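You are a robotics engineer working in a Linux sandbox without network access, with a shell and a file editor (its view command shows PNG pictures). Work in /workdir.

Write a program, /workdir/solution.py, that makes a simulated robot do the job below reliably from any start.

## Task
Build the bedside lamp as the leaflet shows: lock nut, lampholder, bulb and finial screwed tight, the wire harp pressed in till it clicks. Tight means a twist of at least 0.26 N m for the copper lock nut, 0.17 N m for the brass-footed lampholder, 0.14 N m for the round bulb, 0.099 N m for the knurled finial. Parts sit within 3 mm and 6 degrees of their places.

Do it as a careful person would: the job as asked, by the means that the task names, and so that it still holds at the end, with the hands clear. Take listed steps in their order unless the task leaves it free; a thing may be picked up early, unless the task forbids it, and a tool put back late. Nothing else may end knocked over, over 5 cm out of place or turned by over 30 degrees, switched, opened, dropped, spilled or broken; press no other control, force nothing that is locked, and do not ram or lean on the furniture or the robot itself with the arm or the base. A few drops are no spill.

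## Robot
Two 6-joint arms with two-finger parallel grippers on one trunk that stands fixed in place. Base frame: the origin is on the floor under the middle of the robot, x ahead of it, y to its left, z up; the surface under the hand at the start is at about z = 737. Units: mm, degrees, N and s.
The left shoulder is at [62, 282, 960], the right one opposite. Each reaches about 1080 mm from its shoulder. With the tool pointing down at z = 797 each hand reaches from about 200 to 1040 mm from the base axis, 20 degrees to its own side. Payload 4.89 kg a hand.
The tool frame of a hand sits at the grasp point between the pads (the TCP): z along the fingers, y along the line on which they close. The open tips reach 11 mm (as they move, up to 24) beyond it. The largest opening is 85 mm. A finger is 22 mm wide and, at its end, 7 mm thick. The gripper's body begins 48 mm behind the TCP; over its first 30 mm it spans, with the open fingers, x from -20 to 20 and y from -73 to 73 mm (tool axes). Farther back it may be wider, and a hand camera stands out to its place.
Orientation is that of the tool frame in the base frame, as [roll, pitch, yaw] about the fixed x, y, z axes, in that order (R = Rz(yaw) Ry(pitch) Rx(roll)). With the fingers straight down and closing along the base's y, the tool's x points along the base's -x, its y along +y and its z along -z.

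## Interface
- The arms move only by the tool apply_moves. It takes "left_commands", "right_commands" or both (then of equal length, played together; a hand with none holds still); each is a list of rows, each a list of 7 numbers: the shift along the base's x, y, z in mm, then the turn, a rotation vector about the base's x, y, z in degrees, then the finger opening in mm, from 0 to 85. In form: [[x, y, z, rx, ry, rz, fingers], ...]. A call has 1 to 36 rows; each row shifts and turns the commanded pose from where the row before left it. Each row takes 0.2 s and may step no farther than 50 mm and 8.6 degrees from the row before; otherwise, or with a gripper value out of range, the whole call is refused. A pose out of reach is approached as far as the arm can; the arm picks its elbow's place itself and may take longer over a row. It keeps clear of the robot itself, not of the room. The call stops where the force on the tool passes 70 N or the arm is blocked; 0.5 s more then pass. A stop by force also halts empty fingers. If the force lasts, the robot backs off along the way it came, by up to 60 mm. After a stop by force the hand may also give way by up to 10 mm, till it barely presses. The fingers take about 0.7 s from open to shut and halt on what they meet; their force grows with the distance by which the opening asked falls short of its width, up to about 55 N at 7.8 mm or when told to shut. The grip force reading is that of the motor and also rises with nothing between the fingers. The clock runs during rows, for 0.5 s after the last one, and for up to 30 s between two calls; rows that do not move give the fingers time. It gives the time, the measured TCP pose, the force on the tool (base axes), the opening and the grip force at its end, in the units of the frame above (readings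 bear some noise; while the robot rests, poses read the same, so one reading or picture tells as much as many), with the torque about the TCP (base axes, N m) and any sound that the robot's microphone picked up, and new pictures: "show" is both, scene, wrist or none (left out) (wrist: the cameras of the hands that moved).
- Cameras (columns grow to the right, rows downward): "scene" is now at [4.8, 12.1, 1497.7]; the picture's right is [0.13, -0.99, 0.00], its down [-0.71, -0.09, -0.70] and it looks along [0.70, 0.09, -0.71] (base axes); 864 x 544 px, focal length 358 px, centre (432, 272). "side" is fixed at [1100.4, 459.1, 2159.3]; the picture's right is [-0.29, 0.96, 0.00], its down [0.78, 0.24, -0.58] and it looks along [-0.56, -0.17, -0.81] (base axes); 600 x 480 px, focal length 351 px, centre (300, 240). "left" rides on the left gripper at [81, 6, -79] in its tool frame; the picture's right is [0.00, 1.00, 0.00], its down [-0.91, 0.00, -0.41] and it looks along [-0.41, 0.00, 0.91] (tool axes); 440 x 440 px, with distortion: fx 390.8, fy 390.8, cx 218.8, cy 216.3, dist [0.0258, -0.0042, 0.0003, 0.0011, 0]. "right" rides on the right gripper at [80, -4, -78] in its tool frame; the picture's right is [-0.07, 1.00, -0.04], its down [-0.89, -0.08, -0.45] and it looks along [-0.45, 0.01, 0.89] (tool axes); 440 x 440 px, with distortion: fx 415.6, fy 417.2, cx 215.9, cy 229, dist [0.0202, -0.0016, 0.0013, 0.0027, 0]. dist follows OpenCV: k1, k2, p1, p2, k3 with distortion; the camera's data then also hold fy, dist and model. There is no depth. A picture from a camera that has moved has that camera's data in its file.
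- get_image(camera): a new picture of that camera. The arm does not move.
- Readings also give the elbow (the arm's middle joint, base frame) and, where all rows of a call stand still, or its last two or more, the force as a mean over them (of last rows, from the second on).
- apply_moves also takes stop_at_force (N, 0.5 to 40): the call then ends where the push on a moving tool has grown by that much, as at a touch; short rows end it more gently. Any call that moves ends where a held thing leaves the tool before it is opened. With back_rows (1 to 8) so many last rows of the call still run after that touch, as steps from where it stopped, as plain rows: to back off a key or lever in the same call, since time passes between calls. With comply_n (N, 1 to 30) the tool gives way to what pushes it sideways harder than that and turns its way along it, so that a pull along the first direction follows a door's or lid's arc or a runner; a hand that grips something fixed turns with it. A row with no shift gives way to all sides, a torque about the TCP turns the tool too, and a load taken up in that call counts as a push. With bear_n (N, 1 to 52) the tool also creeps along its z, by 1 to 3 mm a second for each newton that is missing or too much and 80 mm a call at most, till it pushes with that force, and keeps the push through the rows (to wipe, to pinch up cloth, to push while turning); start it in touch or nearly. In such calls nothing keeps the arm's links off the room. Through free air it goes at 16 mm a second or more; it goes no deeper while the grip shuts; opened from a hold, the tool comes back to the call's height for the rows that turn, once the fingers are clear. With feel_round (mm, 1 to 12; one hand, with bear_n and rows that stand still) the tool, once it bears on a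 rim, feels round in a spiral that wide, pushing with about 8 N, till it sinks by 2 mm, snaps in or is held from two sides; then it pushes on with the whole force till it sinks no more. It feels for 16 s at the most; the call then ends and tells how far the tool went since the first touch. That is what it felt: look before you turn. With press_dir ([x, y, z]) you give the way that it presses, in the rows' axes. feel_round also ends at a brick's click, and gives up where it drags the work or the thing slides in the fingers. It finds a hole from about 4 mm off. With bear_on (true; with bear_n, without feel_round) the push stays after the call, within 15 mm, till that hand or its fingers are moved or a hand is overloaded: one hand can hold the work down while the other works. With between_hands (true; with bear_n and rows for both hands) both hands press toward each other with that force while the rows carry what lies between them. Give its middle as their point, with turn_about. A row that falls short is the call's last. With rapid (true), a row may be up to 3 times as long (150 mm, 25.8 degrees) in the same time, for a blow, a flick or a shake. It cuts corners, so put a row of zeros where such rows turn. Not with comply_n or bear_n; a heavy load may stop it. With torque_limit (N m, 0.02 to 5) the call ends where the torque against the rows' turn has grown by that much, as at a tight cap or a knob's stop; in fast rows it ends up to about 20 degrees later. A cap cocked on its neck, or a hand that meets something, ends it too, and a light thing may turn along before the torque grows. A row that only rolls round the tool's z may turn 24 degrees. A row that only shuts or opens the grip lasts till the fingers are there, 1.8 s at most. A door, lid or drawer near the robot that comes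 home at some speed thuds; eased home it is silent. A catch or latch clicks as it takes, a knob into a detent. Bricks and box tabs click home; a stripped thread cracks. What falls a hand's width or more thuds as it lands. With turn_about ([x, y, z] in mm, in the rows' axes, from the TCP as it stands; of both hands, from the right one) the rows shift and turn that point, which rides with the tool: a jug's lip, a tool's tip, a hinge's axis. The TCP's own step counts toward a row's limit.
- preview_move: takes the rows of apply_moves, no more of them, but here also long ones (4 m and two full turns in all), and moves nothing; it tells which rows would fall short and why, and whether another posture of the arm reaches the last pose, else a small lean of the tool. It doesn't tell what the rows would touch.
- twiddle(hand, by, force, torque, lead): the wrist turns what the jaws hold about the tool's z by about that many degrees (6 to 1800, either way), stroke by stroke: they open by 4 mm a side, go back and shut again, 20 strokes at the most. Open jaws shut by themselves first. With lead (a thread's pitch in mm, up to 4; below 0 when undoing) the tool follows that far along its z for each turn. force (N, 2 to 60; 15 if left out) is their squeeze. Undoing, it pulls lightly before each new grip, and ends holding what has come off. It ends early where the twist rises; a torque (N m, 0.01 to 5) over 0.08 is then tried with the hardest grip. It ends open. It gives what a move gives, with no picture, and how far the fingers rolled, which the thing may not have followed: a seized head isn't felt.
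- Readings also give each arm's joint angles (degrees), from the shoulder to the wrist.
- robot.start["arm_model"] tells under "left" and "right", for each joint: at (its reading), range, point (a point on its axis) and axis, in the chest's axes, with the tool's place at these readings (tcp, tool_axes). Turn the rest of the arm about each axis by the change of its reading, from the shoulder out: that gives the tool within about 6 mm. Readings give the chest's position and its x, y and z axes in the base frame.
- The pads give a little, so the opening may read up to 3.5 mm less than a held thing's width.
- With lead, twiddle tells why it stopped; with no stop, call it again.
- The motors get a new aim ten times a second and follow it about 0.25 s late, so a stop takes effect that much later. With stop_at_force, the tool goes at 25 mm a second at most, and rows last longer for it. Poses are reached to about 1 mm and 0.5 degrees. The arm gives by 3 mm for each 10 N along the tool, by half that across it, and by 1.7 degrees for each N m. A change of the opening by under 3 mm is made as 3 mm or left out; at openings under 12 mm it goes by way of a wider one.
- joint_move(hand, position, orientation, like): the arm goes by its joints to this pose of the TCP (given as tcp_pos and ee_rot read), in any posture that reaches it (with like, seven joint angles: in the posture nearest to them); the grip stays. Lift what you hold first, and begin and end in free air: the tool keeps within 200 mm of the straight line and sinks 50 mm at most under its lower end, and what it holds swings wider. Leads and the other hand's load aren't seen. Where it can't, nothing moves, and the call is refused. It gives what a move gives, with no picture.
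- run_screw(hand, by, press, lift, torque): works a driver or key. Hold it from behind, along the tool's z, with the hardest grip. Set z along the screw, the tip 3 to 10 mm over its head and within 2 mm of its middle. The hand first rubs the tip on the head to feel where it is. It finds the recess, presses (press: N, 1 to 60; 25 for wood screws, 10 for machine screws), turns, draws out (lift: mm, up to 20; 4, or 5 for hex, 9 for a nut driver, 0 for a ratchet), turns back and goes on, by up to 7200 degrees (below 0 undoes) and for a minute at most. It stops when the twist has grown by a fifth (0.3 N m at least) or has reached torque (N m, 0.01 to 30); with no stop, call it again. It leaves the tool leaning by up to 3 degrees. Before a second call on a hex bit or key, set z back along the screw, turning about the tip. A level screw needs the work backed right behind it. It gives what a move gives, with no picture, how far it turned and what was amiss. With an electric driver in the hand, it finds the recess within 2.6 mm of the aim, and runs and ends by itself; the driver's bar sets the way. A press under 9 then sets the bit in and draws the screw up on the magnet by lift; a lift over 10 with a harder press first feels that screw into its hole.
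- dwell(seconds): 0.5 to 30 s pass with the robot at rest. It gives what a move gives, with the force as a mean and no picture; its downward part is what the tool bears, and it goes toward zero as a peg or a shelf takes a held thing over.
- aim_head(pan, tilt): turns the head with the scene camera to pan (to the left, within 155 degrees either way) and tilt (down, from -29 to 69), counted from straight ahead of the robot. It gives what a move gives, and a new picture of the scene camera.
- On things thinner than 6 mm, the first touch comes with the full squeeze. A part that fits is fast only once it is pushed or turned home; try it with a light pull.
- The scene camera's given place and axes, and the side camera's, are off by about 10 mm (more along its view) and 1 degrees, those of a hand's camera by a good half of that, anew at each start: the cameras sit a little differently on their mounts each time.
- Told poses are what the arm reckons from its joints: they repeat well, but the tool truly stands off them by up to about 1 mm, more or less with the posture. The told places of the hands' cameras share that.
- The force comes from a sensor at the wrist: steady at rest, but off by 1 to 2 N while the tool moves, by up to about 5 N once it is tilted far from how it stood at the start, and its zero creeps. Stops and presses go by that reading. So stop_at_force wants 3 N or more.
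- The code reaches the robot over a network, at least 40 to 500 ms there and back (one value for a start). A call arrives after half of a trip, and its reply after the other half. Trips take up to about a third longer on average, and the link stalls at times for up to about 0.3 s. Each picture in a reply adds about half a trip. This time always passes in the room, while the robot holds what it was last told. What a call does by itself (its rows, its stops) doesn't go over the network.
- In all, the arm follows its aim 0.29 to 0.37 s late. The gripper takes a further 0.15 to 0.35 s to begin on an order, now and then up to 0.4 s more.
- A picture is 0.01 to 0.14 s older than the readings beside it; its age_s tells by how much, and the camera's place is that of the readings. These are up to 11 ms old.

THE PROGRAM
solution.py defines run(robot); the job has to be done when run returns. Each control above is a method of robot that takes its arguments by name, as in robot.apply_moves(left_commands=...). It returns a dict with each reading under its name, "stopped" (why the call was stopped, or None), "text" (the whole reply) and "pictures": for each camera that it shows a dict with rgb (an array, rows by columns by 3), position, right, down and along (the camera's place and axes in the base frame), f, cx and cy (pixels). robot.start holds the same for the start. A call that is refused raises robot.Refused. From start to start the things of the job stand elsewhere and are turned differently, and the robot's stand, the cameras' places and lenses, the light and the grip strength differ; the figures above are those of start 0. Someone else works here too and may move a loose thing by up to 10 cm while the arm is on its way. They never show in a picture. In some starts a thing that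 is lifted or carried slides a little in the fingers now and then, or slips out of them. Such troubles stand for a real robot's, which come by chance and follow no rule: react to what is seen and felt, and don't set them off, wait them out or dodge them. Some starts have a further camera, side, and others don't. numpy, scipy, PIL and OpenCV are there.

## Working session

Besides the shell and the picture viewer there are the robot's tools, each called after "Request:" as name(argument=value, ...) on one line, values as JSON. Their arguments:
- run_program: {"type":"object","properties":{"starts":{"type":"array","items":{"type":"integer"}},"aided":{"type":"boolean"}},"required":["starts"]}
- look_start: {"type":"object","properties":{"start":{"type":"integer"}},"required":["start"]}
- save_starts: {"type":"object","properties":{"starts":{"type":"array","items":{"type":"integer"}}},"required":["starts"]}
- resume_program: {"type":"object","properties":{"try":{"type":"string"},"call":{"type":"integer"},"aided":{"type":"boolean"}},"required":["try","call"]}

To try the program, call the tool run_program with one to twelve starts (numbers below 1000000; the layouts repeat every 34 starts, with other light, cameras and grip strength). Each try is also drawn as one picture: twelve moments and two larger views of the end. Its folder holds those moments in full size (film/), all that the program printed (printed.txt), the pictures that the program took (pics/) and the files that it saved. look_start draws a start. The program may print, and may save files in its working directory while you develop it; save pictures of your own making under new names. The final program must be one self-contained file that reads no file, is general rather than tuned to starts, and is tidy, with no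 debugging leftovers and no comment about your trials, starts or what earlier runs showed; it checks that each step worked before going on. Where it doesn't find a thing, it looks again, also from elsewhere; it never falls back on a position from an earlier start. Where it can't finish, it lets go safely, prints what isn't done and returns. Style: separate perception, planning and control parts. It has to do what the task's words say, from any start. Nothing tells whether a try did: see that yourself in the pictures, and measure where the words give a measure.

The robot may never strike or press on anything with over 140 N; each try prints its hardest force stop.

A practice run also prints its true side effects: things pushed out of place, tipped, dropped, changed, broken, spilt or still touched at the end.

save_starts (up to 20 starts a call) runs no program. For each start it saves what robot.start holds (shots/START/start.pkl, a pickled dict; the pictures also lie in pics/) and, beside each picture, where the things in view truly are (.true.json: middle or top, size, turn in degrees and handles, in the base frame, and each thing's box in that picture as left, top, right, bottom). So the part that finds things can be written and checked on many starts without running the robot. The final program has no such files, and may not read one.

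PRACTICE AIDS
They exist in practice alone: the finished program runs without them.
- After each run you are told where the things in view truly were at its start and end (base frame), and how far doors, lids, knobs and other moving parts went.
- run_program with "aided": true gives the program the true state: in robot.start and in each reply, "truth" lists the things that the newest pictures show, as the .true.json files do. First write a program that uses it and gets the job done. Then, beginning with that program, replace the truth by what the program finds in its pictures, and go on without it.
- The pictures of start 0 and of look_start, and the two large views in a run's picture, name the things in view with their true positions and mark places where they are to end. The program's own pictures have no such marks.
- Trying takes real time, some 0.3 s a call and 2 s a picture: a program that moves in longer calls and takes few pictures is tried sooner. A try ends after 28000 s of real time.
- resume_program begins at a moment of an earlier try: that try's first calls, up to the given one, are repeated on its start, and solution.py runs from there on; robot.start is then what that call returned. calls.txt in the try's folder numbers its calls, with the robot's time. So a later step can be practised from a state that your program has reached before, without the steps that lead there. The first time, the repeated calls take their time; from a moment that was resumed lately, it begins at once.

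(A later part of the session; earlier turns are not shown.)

View /workdir/dev/v.png

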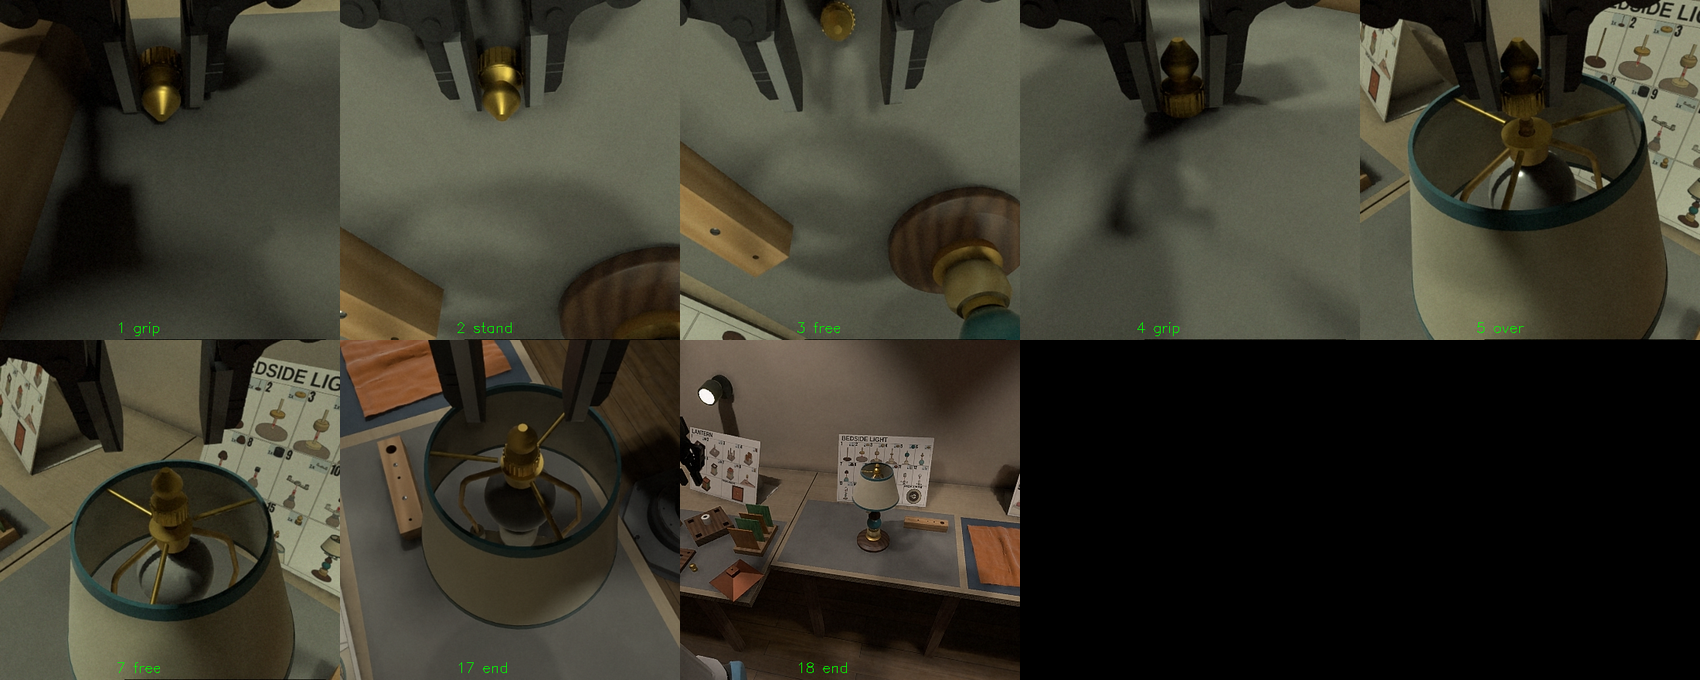

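```bash
cd /workdir
cat > dev/lay.py <<'E'
import json,glob,collections,numpy as np,cv2
im=np.full((800,1400,3),255,np.uint8);mind=[]
col={'round lamp foot':(120,60,0),'linen shade':(0,160,160),'lantern pane':(0,200,0),'leaflet':(0,0,0),'round bulb':(255,0,255),'brass-footed lampholder':(255,0,0),'knurled finial':(220,180,0)}
for s in range(34):
    seen={}
    for f in glob.glob(f'shots/{s}/pics/*.true.json'):
        for t in json.load(open(f))['things']: seen[(t['name'],tuple(t['centre']))]=t
    L=list(seen.values());H=[t for t in L if t['name']=='wire harp'][0]
    a=np.radians(H['yaw']+90);R=np.array([[np.cos(a),np.sin(a)],[-np.sin(a),np.cos(a)]])
    for t in L:
        p=R@(np.array(t['centre'][:2])-H['centre'][:2]);u,v=int(900-p[1]),int(300-p[0])
        cv2.circle(im,(u,v),5 if t['name'] in col else 2,col.get(t['name'],(0,0,255)),-1)
        if t['name'] in('leaflet',): print(s,p.round(),t.get('size'),t['yaw']-H['yaw'],t['tilt'],t['foot_top_z'])
    P=[t for t in L if 'size' in t and t['name'] not in('lantern pane','leaflet','copper roof','wire harp')]
    mind.append(min((round(np.linalg.norm(np.subtract(a['centre'][:2],b['centre'][:2]))-a['size'][1]/2-b['size'][1]/2),a['name'][-5:],b['name'][-5:]) for a in P for b in P if a is not b))
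print(sorted(mind)[:12])
for x in range(-400,301,100): cv2.line(im,(0,300-x),(1400,300-x),(200,200,200));cv2.putText(im,str(x),(0,300-x),0,.5,(0,0,0))
for y in range(-400,801,100): cv2.line(im,(900-y,0),(900-y,800),(200,200,200));cv2.putText(im,str(y),(900-y,790),0,.5,(0,0,0))
from PIL import Image
import pickle
W=Image.new('RGB',(1400,1160));W.paste(Image.fromarray(im),(0,0))
for i,s in enumerate(range(24,38)):
    W.paste(Image.open(f'shots/{s}/pics/000_scene.png').crop((330,90,560,230)).resize((200,180),Image.LANCZOS),(i%7*200,800+i//7*180))
W.save('dev/v.png')
E
python3 dev/lay.py; python3 - <<'E'
import pickle
L=pickle.load(open('/workdir/runs/005_start0/log.pkl','rb'))
S={}
for l in L:
    for t in l['truth']: S[(t['name'],tuple(t['centre']))]=t
for k,t in S.items():
    if abs(t['centre'][1])>380 or t['name']=='leaflet': print({a:b for a,b in t.items() if a in('name','centre','size','yaw','tilt','foot_top_z')})
E
```

```text
[(-26, ' bulb', 't cup'), (-1, ' bulb', ' foot'), (3, ' bulb', 'inial'), (7, ' bulb', 't cup'), (8, ' bulb', 'arrel'), (13, ' bulb', ' foot'), (17, ' cone', 'k nut'), (17, ' foot', 'arrel'), (18, ' ball', 'shade'), (19, ' bulb', ' cone'), (19, ' ring', 'leeve'), (20, ' ball', 'shade')]
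{'name': 'lantern pane', 'centre': [666.0, 487.0, 801.0], 'size': [93.0, 3.0, 117.0], 'yaw': -95.0, 'tilt': 3, 'foot_top_z': [742.0, 860.0]}
{'name': 'orange duster', 'centre': [741.0, -478.0, 739.0]}
{'name': 'lantern pane', 'centre': [799.0, 475.0, 801.0], 'size': [93.0, 3.0, 117.0], 'yaw': -95.0, 'tilt': 3, 'foot_top_z': [742.0, 860.0]}
{'name': 'leaflet', 'centre': [1089.0, 8.0, 861.0], 'size': [390.0, 179.0, 247.0], 'yaw': -91.0, 'tilt': 0, 'foot_top_z': [737.0, 984.0]}
```

View /workdir/dev/v.png

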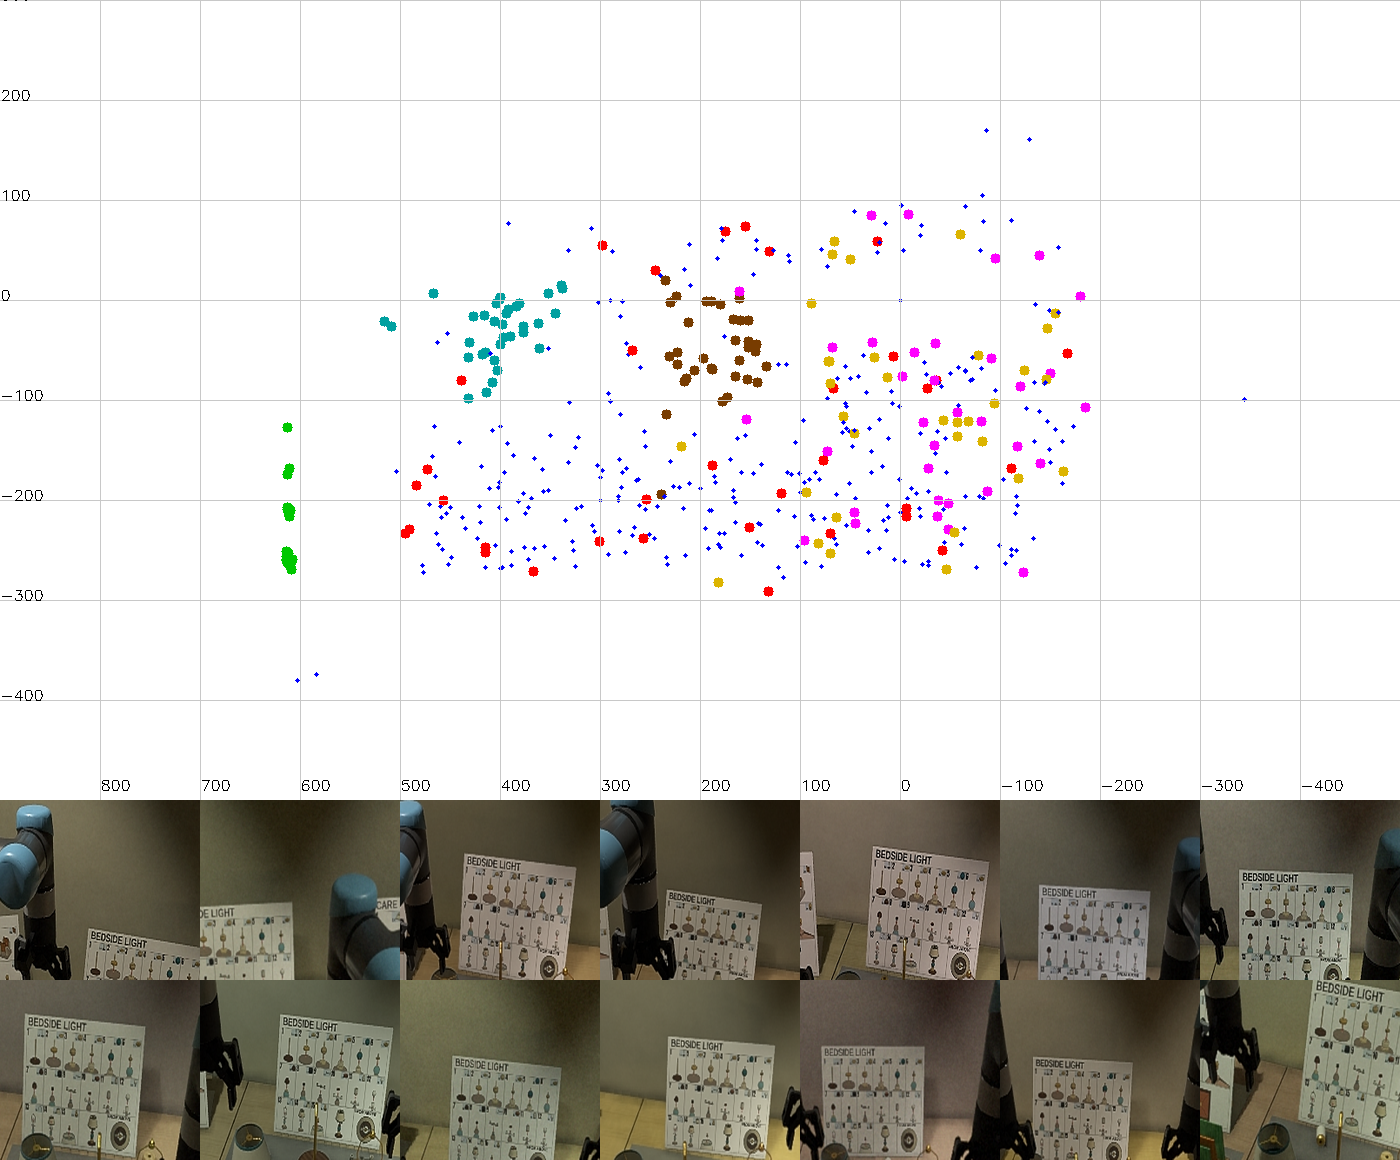

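```bash
cd /workdir && ls && ls dev runs
```

```text
dev
pics
runs
shots
solution.py
start0
dev:
ba0.py
base0.py
cal005.pkl
lay.py
lg.py
mont.py
ortho.py
pr.py
rep.sh
tab.py
v.png
v1.png

runs:
002_start1
004_start0
005_start0
006_start0
007_start0
008_start0
009_start0
010_start0
011_start0
012_start0
013_start0
014_start0
```

```bash
cd /workdir && cat dev/base0.py && cat dev/mont.py dev/lg.py dev/ba0.py
```

```text
import numpy as np, cv2, time, pickle, json
from scipy.spatial.transform import Rotation as Rot

def rot(axis, deg):
    axis=np.asarray(axis,float)
    return Rot.from_rotvec(axis/np.linalg.norm(axis)*np.radians(deg)).as_matrix()
X,Y,Z=np.eye(3)
DOWN=np.diag([-1.,1,-1])
def tool(yaw,tilt=0):
    return rot(Z,yaw)@rot(Y,-tilt)@DOWN
class B:
    def __init__(s,robot):
        s.r=robot; s.last=robot.start
        s.cmd={h:s.pose(h) for h in('left','right')}
        s.grip={h:min(85,s.last[h+'_grip_width']) for h in('left','right')}
        s.log=[]
    def pose(s,h):
        return np.array(s.last[h+'_tcp_pos']),Rot.from_euler('xyz',s.last[h+'_ee_rot'],degrees=True).as_matrix()
    def rows(s,h,p,R,g,step=40,turn=8):
        p0,R0=s.cmd[h]
        d=np.asarray(p)-p0; w=Rot.from_matrix(R@R0.T).as_rotvec(degrees=True)
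        n=int(max(1,np.ceil(np.linalg.norm(d)/step),np.ceil(np.linalg.norm(w)/turn)))
        return [[*map(float,d/n),*map(float,w/n),float(g)]]*n
    def go(s,h,p=None,R=None,g=None,step=40,turn=8,still=0,**kw):
        p=s.cmd[h][0] if p is None else np.array(p,float); R=s.cmd[h][1] if R is None else R
        g=s.grip[h] if g is None else g
        rows=s.rows(h,p,R,g,step,turn)+[[0,0,0,0,0,0,float(g)]]*still
        for i in range(0,len(rows),36):
            s.last=s.r.apply_moves(**{h+'_commands':rows[i:i+36]},**kw)
            if s.last['stopped']: break
        s.cmd[h]=(p,R); s.grip[h]=g
        if s.last['stopped']:
            s.cmd[h]=s.pose(h)
        s.say(h,p)
        return s.last
    def say(s,h,p=None):
        L=s.last
        print('t',L['clock'],h,'want',None if p is None else np.round(p,1),'at',L[h+'_tcp_pos'],L[h+'_ee_rot'],'F',L[h+'_contact_force'],'T',L[h+'_wrist_torque'],'w',L[h+'_grip_width'],L[h+'_gripper_force'])
    def pic(s,c,tag=''):
        r=s.r.get_image(camera=c)
        s.log.append(dict(tag=tag,cam=c,pic=r['pictures'][c],state={k:v for k,v in s.last.items() if k not in('pictures','text')},truth=r.get('truth')))
        pickle.dump(s.log,open('log.pkl','wb'))
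        return r
    def look(s,h,target,dist,yaw,elev):
        """camera at dist from the target, looking down by elev"""
        R=tool(yaw,90-elev-25)
        d=rot(Z,yaw)@np.array([np.cos(np.radians(elev+6)),0,-np.sin(np.radians(elev+6))])
        p=np.array(target)-dist*d-R@np.array([80,0,-79])
        s.go(h,p,R)

MIR={'left':np.eye(3),'right':np.diag([1.,-1,1])}
BASE=np.array([60.,420,960])
LIM=np.array([[-170,170],[-95,112],[2,164],[-66,273],[-170,170],[-175,175]])
def fk(h,q):
    a=np.radians(-q[0]); er=np.array([np.cos(a),np.sin(a),0]); et=np.cross(Z,er)
    d=lambda t:np.sin(np.radians(t))*er+np.cos(np.radians(t))*Z
    phi=q[1]+q[2]-q[3]+90; u=d(phi); n=d(phi+90)
    W=BASE+425*d(q[1])+392*d(q[1]+q[2])+100*u-134*et
    z=np.sin(np.radians(q[4]))*n-np.cos(np.radians(q[4]))*et
    x=rot(-z,q[5])@-u; R=np.c_[x,np.cross(z,x),z]; M=MIR[h]
    return M@(W+242*z),M@R@M
def ik(h,p,R):
    M=MIR[h]; p=M@p; R=M@R@M; z=R[:,2]; W=p-242*z-BASE
    a=np.arctan2(W[1],W[0])+np.arcsin(134/np.hypot(*W[:2])); er=np.array([np.cos(a),np.sin(a),0]); et=np.cross(Z,er)
    q5=np.arccos(-z@et); n=z-(z@et)*et; n/=np.linalg.norm(n); u=np.cross(n,et); phi=np.arctan2(u@er,u[2])
    P=W-100*u; r,hh=P@er,P[2]; c=(r*r+hh*hh-425**2-392**2)/(2*425*392)
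    if c>0.99: return None
    q2=np.arccos(c); q1=np.arctan2(r,hh)-np.arctan2(392*np.sin(q2),425+392*c)
    q6=np.arctan2(np.cross(-u,R[:,0])@-z,-u@R[:,0])
    return np.degrees([-a,q1,q2,q1+q2+np.pi/2-phi,q5,q6])
def jgo(s,h,p,R,g=None):
    g=s.grip[h] if g is None else g
    p=np.array(p,float); q1=ik(h,p,R)
    if q1 is None or (q1<LIM[:,0]).any() or (q1>LIM[:,1]).any(): print('UNREACHABLE',h,p,q1); return False
    p0,R0=s.cmd[h]; q0=ik(h,p0,R0)
    n=int(max(np.abs(q1-q0).max()/7,np.linalg.norm(p-p0)/40))+1
    while True:
        P=[fk(h,q0+(q1-q0)*i/n) for i in range(n+1)]
        rows=np.array([[*(b[0]-a[0]),*Rot.from_matrix(b[1]@a[1].T).as_rotvec(degrees=True),g] for a,b in zip(P,P[1:])])
        if np.linalg.norm(rows[:,:3],axis=1).max()<48 and np.linalg.norm(rows[:,3:6],axis=1).max()<8.5: break
        n+=1
    for i in range(0,n,36):
        s.last=s.r.apply_moves(**{h+'_commands':rows[i:i+36].tolist()})
        if s.last['stopped']: print('STOPPED',s.last['stopped']); s.cmd[h]=s.pose(h); return False
    s.cmd[h]=(p,R); s.grip[h]=g
    if np.linalg.norm(s.pose(h)[0]-p)>4: print('SHORT',s.last['text'][:300]); s.cmd[h]=s.pose(h)
    s.say(h,p); s.dq=np.round(np.delete(s.last[h+'_joint angles'],2)-q1,1)
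    return True
B.jgo=jgo
def look(s,h,target,dist,yaw,elev,flip=False,tag=''):
    """flip: camera above the fingers"""
    d=rot(Z,yaw)@np.array([np.cos(np.radians(elev)),0,-np.sin(np.radians(elev))])
    R=tool(yaw,90-elev+25)@rot(Z,180) if flip else tool(yaw,90-elev-25)
    if s.jgo(h,np.array(target)-dist*d-R@np.array([80,0,-79]),R):
        s.go(h,still=1); s.pic(h,tag)
B.look=look
def truth(r):
    T={}
    for t in r['truth']:
        if 'centre' in t: T[t['name']+('2' if t['name'] in T else '')]=t
    return T
def tip(w): return 24-57+np.sqrt(57**2-(w/2-6)**2)
def extra(L): 
    t=[l for l in L['text'].split('\n') if not l.startswith(('clock','left_','right_','chest','head','left joints','right joints'))]
    if t: print('   >>',' | '.join(t))
_say=B.say
def say(s,h,p=None): _say(s,h,p); extra(s.last)
B.say=say
def tr(s,cam,tag=''):
    s.T=getattr(s,'T',{}); s.T.update(truth(s.pic(cam,tag))); return s.T
B.tr=tr
def call(s,name,h,**kw):
    s.last=getattr(s.r,name)(**kw); s.cmd[h]=s.pose(h); print(name,{k:v for k,v in kw.items() if 'commands' not in k}); s.say(h)
B.call=call
def still(s,h,n=3,**kw): s.call('apply_moves',h,**{h+'_commands':[[0,0,0,0,0,0,s.grip[h]]]*n},**kw)
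B.still=still
def tp(t): return (t['centre'],t['yaw'],t['tilt'],t['foot_top_z'])
def q6(s,h): return s.last[h+'_joint angles'][6]*(1 if h=='right' else -1)
def roll(s,h,deg,dz=0,rate=23.5,pre=None,post=0,**kw):
    """deg>0: clockwise seen from above"""
    n=int(np.ceil(abs(deg)/rate)); rows=[]
    if pre is not None: s.grip[h]=pre; rows=[[0,0,0,0,0,0,float(pre)]]
    ax=s.cmd[h][1][:,2]
    rows+=[[*(ax*dz/n),*(ax*deg/n),s.grip[h]]]*n+[[0,0,0,0,0,0,s.grip[h]]]*post
    s.last=s.r.apply_moves(**{h+'_commands':np.array(rows).tolist()},**kw)
    p,R=s.cmd[h]; s.cmd[h]=(p+ax*dz,rot(ax,deg)@R)
    if s.last['stopped']: s.cmd[h]=s.pose(h)
    print('q6',q6(s,h),end=' '); s.say(h)
def screw(s,h,w,n,name,lead,lim):
    for i in range(n):
        s.roll(h,-165-q6(s,h),pre=w+6)
        s.roll(h,330,dz=lead*330/360,pre=w-4,torque_limit=lim)
        st=s.last['stopped']
        if i%2==0 or st: s.tr(h); print(tp(s.T[name]),tp(s.T['harp saddle']),tp(s.T['round lamp foot']),time.time()%10000)
        if st: break
B.roll=roll;B.screw=screw
class Q:
    def __init__(s,r): s._r=r; s.start=r.start
    def __getattr__(s,k): return getattr(s._r,k)
    def apply_moves(s,**kw):
        for k in('left_commands','right_commands'):
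            if k in kw:
                a=np.array(kw[k],float); c=np.round(np.cumsum(a[:,:6],0),1); a[:,:6]=np.diff(np.r_[np.zeros((1,6)),c],axis=0); kw[k]=np.round(a,1).tolist()
        return s._r.apply_moves(**kw)
def ax(a): return np.array([np.cos(np.radians(a)),np.sin(np.radians(a)),0])
def lying(b,h,n,c,topdir,up,w,gz,pt,yaw2,rod,top,depth,dz=8,g=0):
    T=b.T
    R=tool(topdir+180,pt); loc=np.array([0,0,tip(w)-dz]); p=c-R@loc
    b.jgo(h,p+[0,0,200],R,w+18); b.go(h,p+[0,0,8],step=20); b.go(h,p,stop_at_force=8); b.go(h,g=g)
    b.go(h,p+[0,0,250]); R2=tool(yaw2,90-pt-up)@rot(Z,180); off=Z*gz-R2@loc
    b.jgo(h,np.r_[rod+[-50,-100],top+60]+off,R2); b.go(h,np.r_[rod,top+25]+off); b.go(h,np.r_[rod,top+5]+off,step=10); b.tr(h,'over'); print(tp(T[n]))
    off[:2]-=np.array(T[n]['centre'][:2])-rod; off[2]-=T[n]['foot_top_z'][0]-top-5
    b.go(h,np.r_[rod,top+3]+off)
    b.go(h,np.r_[rod,top-depth]+off,step=1,stop_at_force=4); print('bottom',b.pose(h)[0][2]-off[2]); b.tr(h,'on'); print(tp(T[n]))
    b.go(h,g=w+16); b.go(h,b.cmd[h][0]-50*R2[:,2]); b.tr(h,'free'); print(tp(T[n]))
def tighten(b,h,n,lim,g):
    b.go(h,g=g)
    for i in range(14):
        b.roll(h,4,rate=4,post=1)
        if b.last[h+'_wrist_torque'][2]>lim: break
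    b.tr(h); print(tp(b.T[n]),tp(b.T['harp saddle']),tp(b.T['round lamp foot']))
import sys,glob
from PIL import Image,ImageDraw
def mont(files,cols=4,w=440,out='dev/v.png',rot=False,crop=None):
    ims=[]
    for f in files:
        im=Image.open(f).convert('RGB') if isinstance(f,str) else Image.fromarray(f)
        if crop: im=im.crop(crop)
        if rot: im=im.rotate(180)
        im=im.resize((w,int(im.height*w/im.width)),Image.LANCZOS)
        if isinstance(f,str): ImageDraw.Draw(im).text((3,3),f.split('/')[-1],fill=(0,255,0))
        ims.append(im)
    h=max(i.height for i in ims)
    W=Image.new('RGB',(w*min(cols,len(ims)),h*((len(ims)+cols-1)//cols)))
    for i,im in enumerate(ims): W.paste(im,(i%cols*w,i//cols*h))
    W.save(out)
if __name__=='__main__':
    mont(sys.argv[3:],int(sys.argv[1]),abs(int(sys.argv[2])),rot=int(sys.argv[2])<0)
import pickle,sys,numpy as np,cv2
sys.path.insert(0,'dev')
from mont import mont
def show(run,idx,cols=4,w=400):
    L=pickle.load(open(f'{run}/log.pkl','rb'))
    ims=[]
    for i in (idx if idx else range(len(L))):
        im=L[i]['pic']['rgb']
        im=np.ascontiguousarray(im[::-1,::-1] if L[i]['cam'] in('left','right') else im[0:440,212:652])
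        cv2.putText(im,f"{i} {L[i]['tag']}",(150,430),0,0.6,(0,255,0),1); ims.append(im)
    mont(ims,cols,w)
if __name__=='__main__':
    show(sys.argv[1],list(eval(sys.argv[4])) if len(sys.argv)>4 else None,int(sys.argv[2]),int(sys.argv[3]))
import pickle,numpy as np,cv2,itertools,sys
from scipy.spatial.transform import Rotation as Rot
from scipy.optimize import least_squares
L=pickle.load(open('runs/005_start0/log.pkl','rb'))
out={}
for cam in('right','left'):
    V=[l for i,l in enumerate(L) if l['cam']==cam and (i>=10 or i==3)]
    sift=cv2.SIFT_create(contrastThreshold=0.015)
    for v in V:
        p=v['pic'];g=cv2.cvtColor(p['rgb'],cv2.COLOR_RGB2GRAY)
        k,d=sift.detectAndCompute(g,None)
        K=np.array([[p['f'],0,p['cx']],[0,p['fy'],p['cy']],[0,0,1]])
        v['n']=np.c_[cv2.undistortPoints(np.array([q.pt for q in k])[:,None]-0.25,K,p['dist'])[:,0],np.ones(len(k))];v['d']=d
        v['R']=np.c_[p['right'],p['down'],p['along']];v['p']=p['position']
    M=[]
    for i,j in itertools.combinations(range(len(V)),2):
        if np.linalg.norm(V[i]['p']-V[j]['p'])<20: continue
        for a,b in cv2.BFMatcher().knnMatch(V[i]['d'],V[j]['d'],k=2):
            if a.distance<0.7*b.distance: M.append((i,j,V[i]['n'][a.queryIdx],V[j]['n'][a.trainIdx]))
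    I,J,A,B=[np.array(x) for x in zip(*M)]
    Rs=np.array([v['R'] for v in V]);Ps=np.array([v['p'] for v in V])
    def res(x,m=slice(None)):
        R=Rs@Rot.from_rotvec(x[3:],degrees=True).as_matrix();P=Ps+Rs@x[:3]
        a=np.einsum('nij,nj->ni',R[I[m]],A[m]);b=np.einsum('nij,nj->ni',R[J[m]],B[m]);n=np.cross(a,b);nn=np.linalg.norm(n,axis=1);d=P[J[m]]-P[I[m]]
        ta=(np.cross(d,b)*n).sum(1)/nn**2;tb=(np.cross(d,a)*n).sum(1)/nn**2
        return (d*n).sum(1)/nn/np.hypot(ta,tb)*410,np.minimum(ta,tb)
    r,t=res(np.zeros(6));m=(abs(r)<12)&(t>80)
    x=np.zeros(6)
    for sc in(3,1,0.4):
        S=least_squares(lambda x:np.r_[res(x,m)[0],x/np.array([6,6,8,.6,.6,.6])*.3],x,loss='cauchy',f_scale=sc);x=S.x
    r=res(x,m)[0];print(cam,m.sum(),x.round(2),np.median(abs(r)),np.sqrt(np.diag(np.linalg.inv(S.jac.T@S.jac))).round(2)*.4)
    out[cam]=x
pickle.dump(out,open('dev/cal005.pkl','wb'))
```

View /workdir/start0/pics/000_scene.png

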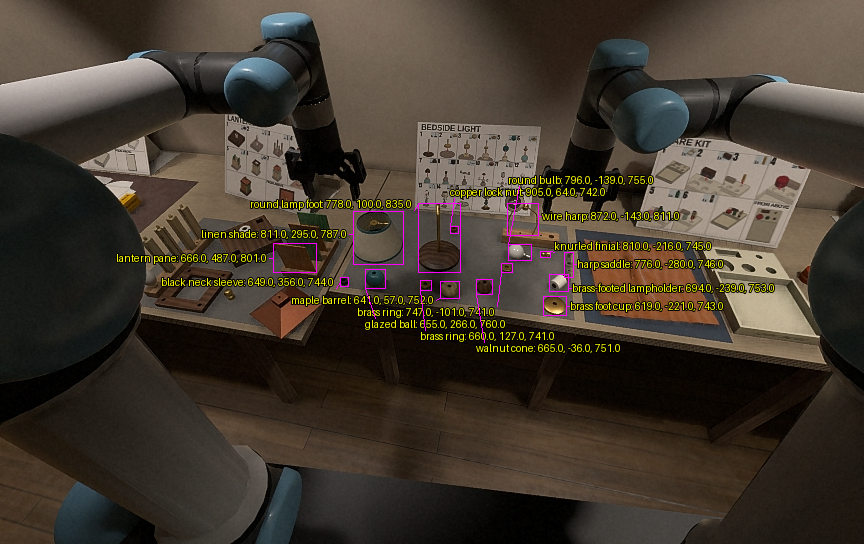

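```bash
cd /workdir && python3 dev/lg.py runs/005_start0 5 380 "range(0,20)" && cp dev/v.png dev/v1.png && python3 dev/lg.py runs/005_start0 5 380 "range(20,33)"; cat dev/ortho.py; cat dev/lay.py | head -40; python3 - <<'E'
import pickle
s=pickle.load(open('shots/3/start.pkl','rb'))
print({k:(v if k not in('pictures','arm_model','text') else '...') for k,v in s.items()})
for c,p in s['pictures'].items(): print(c,{k:(v if k!='rgb' else v.shape) for k,v in p.items()})
E
```

```text
import pickle,numpy as np,cv2,sys
sys.path.insert(0,'dev')
from mont import mont
from scipy.spatial.transform import Rotation as Rot
L=pickle.load(open('runs/005_start0/log.pkl','rb'));C=pickle.load(open('dev/cal005.pkl','rb'))
def ortho(i,c,half,ex=None,ey=(0,0,1),N=580,step=5,gain=1.3,off=(0,0)):
    p=L[i]['pic'];x=C[L[i]['cam']];R0=np.c_[p['right'],p['down'],p['along']]
    R=R0@Rot.from_rotvec(x[3:],degrees=True).as_matrix();P=p['position']+R0@x[:3];c=np.array(c,float);ey=np.array(ey,float)
    if ex is None: ex=np.cross(c-P,ey);ex/=np.linalg.norm(ex)
    t=(np.arange(N)-N/2)/N*2*half
    G=c+(t[None,:,None]+off[0])*np.array(ex)+(off[1]-t[:,None,None])*ey
    K=np.array([[p['f'],0,p['cx']],[0,p['fy'],p['cy']],[0,0,1]])
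    uv=cv2.projectPoints(((G-P)@R).reshape(-1,3),np.zeros(3),np.zeros(3),K,p['dist'])[0].reshape(N,N,2).astype('f')
    im=cv2.remap(p['rgb'],uv,None,cv2.INTER_CUBIC);im=np.clip(255*(im/255.)**(1/gain),0,255).astype('u1')
    ks=np.arange(-300,300,step)
    for a in ks:
        u=int(round((a-off[0])/2/half*N+N/2));v=int(round(-(a-off[1])/2/half*N+N/2))
        if a%(2*step)==0:
            cv2.putText(im,str(a),(u-8,12),0,.4,(0,255,255));cv2.putText(im,str(a),(0,v+4),0,.4,(0,255,255))
        for b in ks:
            v=int(round(-(b-off[1])/2/half*N+N/2));cv2.circle(im,(u,v),1,(255,0,0) if a==0 or b==0 else (0,255,255),-1)
    return im
if __name__=='__main__':
    mont([ortho(1,(650,150,1050),125,(1,0,0),step=10,gain=2.6,off=(0,80)),ortho(6,(650,150,1050),100,(1,0,0),step=10,gain=2.6,off=(0,60)),ortho(4,(650,150,1050),100,(1,0,0),step=10,gain=2.6,off=(0,60)),
    ortho(9,(650,150,930),160,(1,0,0),step=20,gain=2,off=(-50,180)),ortho(18,(872,-143,737.3),95,(-.087,-.996,0),step=10,off=(30,70)),ortho(29,(811,295,737.3),85,step=10,off=(0,50))],3,580)
import json,glob,collections,numpy as np,cv2
im=np.full((800,1400,3),255,np.uint8);mind=[]
col={'round lamp foot':(120,60,0),'linen shade':(0,160,160),'lantern pane':(0,200,0),'leaflet':(0,0,0),'round bulb':(255,0,255),'brass-footed lampholder':(255,0,0),'knurled finial':(220,180,0)}
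for s in range(34):
    seen={}
    for f in glob.glob(f'shots/{s}/pics/*.true.json'):
        for t in json.load(open(f))['things']: seen[(t['name'],tuple(t['centre']))]=t
    L=list(seen.values());H=[t for t in L if t['name']=='wire harp'][0]
    a=np.radians(H['yaw']+90);R=np.array([[np.cos(a),np.sin(a)],[-np.sin(a),np.cos(a)]])
    for t in L:
        p=R@(np.array(t['centre'][:2])-H['centre'][:2]);u,v=int(900-p[1]),int(300-p[0])
        cv2.circle(im,(u,v),5 if t['name'] in col else 2,col.get(t['name'],(0,0,255)),-1)
        if t['name'] in('leaflet',): print(s,p.round(),t.get('size'),t['yaw']-H['yaw'],t['tilt'],t['foot_top_z'])
    P=[t for t in L if 'size' in t and t['name'] not in('lantern pane','leaflet','copper roof','wire harp')]
    mind.append(min((round(np.linalg.norm(np.subtract(a['centre'][:2],b['centre'][:2]))-a['size'][1]/2-b['size'][1]/2),a['name'][-5:],b['name'][-5:]) for a in P for b in P if a is not b))
print(sorted(mind)[:12])
for x in range(-400,301,100): cv2.line(im,(0,300-x),(1400,300-x),(200,200,200));cv2.putText(im,str(x),(0,300-x),0,.5,(0,0,0))
for y in range(-400,801,100): cv2.line(im,(900-y,0),(900-y,800),(200,200,200));cv2.putText(im,str(y),(900-y,790),0,.5,(0,0,0))
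from PIL import Image
import pickle
W=Image.new('RGB',(1400,1160));W.paste(Image.fromarray(im),(0,0))
for i,s in enumerate(range(24,38)):
    W.paste(Image.open(f'shots/{s}/pics/000_scene.png').crop((330,90,560,230)).resize((200,180),Image.LANCZOS),(i%7*200,800+i//7*180))
W.save('dev/v.png')
{'stopped': None, 'text': '...', 'clock': 0.0, 'left_tcp_pos': [645.8, 333.9, 1020.2], 'left_ee_rot': [-180.0, 0.0, -179.9], 'left_contact_force': [0.0, 0.0, 0.0], 'left_wrist_torque': [0.0, 0.0, 0.0], 'left_grip_width': 85.0, 'left_gripper_force': 0.0, 'left_joint angles': [-4.7, 13.7, 0.0, 92.7, 106.4, 90.0, -4.7], 'left_elbow': [160.9, 420.9, 1373.0], 'right_tcp_pos': [550.6, -105.3, 1055.3], 'right_ee_rot': [-180.0, 0.0, -180.0], 'right_contact_force': [0.0, 0.0, 0.0], 'right_wrist_torque': [0.0, 0.0, 0.0], 'right_grip_width': 85.0, 'right_gripper_force': 0.1, 'right_joint angles': [19.4, 11.3, 0.0, 90.4, 101.7, 90.0, 19.3], 'right_elbow': [136.1, -385.9, 1376.9], 'chest position': [-0.0, 0.1, 959.9], 'chest axes': [[1.0, 0.0001, 0.0], [-0.0001, 1.0, 0.0], [0.0, 0.0, 1.0]], 'head pan, tilt': [5.4, 43.5], 'pictures': '...', 'arm_model': '...'}
scene {'position': array([   7. ,    8.8, 1500.8]), 'right': array([ 0.0943, -0.9955,  0.    ]), 'down': array([-0.6856, -0.065 , -0.7251]), 'along': array([ 0.7218,  0.0684, -0.6887]), 'f': 397.6, 'cx': 432.0, 'cy': 272.0, 'age_s': 0.027, 'rgb': (544, 864, 3)}
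right {'position': array([ 469.8, -104.1, 1130.2]), 'right': array([0.0238, 0.9981, 0.0561]), 'down': array([ 0.9348, -0.0422,  0.3527]), 'along': array([ 0.3544,  0.044 , -0.9341]), 'f': 393.0, 'cx': 213.5, 'cy': 217.7, 'fy': 392.7, 'dist': array([ 0.0955, -0.0337,  0.0013, -0.0015,  0.    ]), 'model': 'radial', 'age_s': 0.051, 'rgb': (440, 440, 3)}
left {'position': array([ 565.1,  328.7, 1099.1]), 'right': array([-0.0931,  0.9948, -0.0403]), 'down': array([0.9012, 0.1015, 0.4214]), 'along': array([ 0.4233,  0.0029, -0.906 ]), 'f': 422.2, 'cx': 216.4, 'cy': 216.1, 'fy': 421.3, 'dist': array([ 0.0756, -0.0245,  0.0007, -0.0015,  0.    ]), 'model': 'radial', 'age_s': 0.035, 'rgb': (440, 440, 3)}
side {'position': array([1080.9, 1357.1, 2320.7]), 'right': array([-0.6837,  0.7298,  0.    ]), 'down': array([ 0.5169,  0.4842, -0.706 ]), 'along': array([-0.5152, -0.4826, -0.7082]), 'f': 393.2, 'cx': 300.0, 'cy': 240.0, 'age_s': 0.035, 'rgb': (480, 600, 3)}
```

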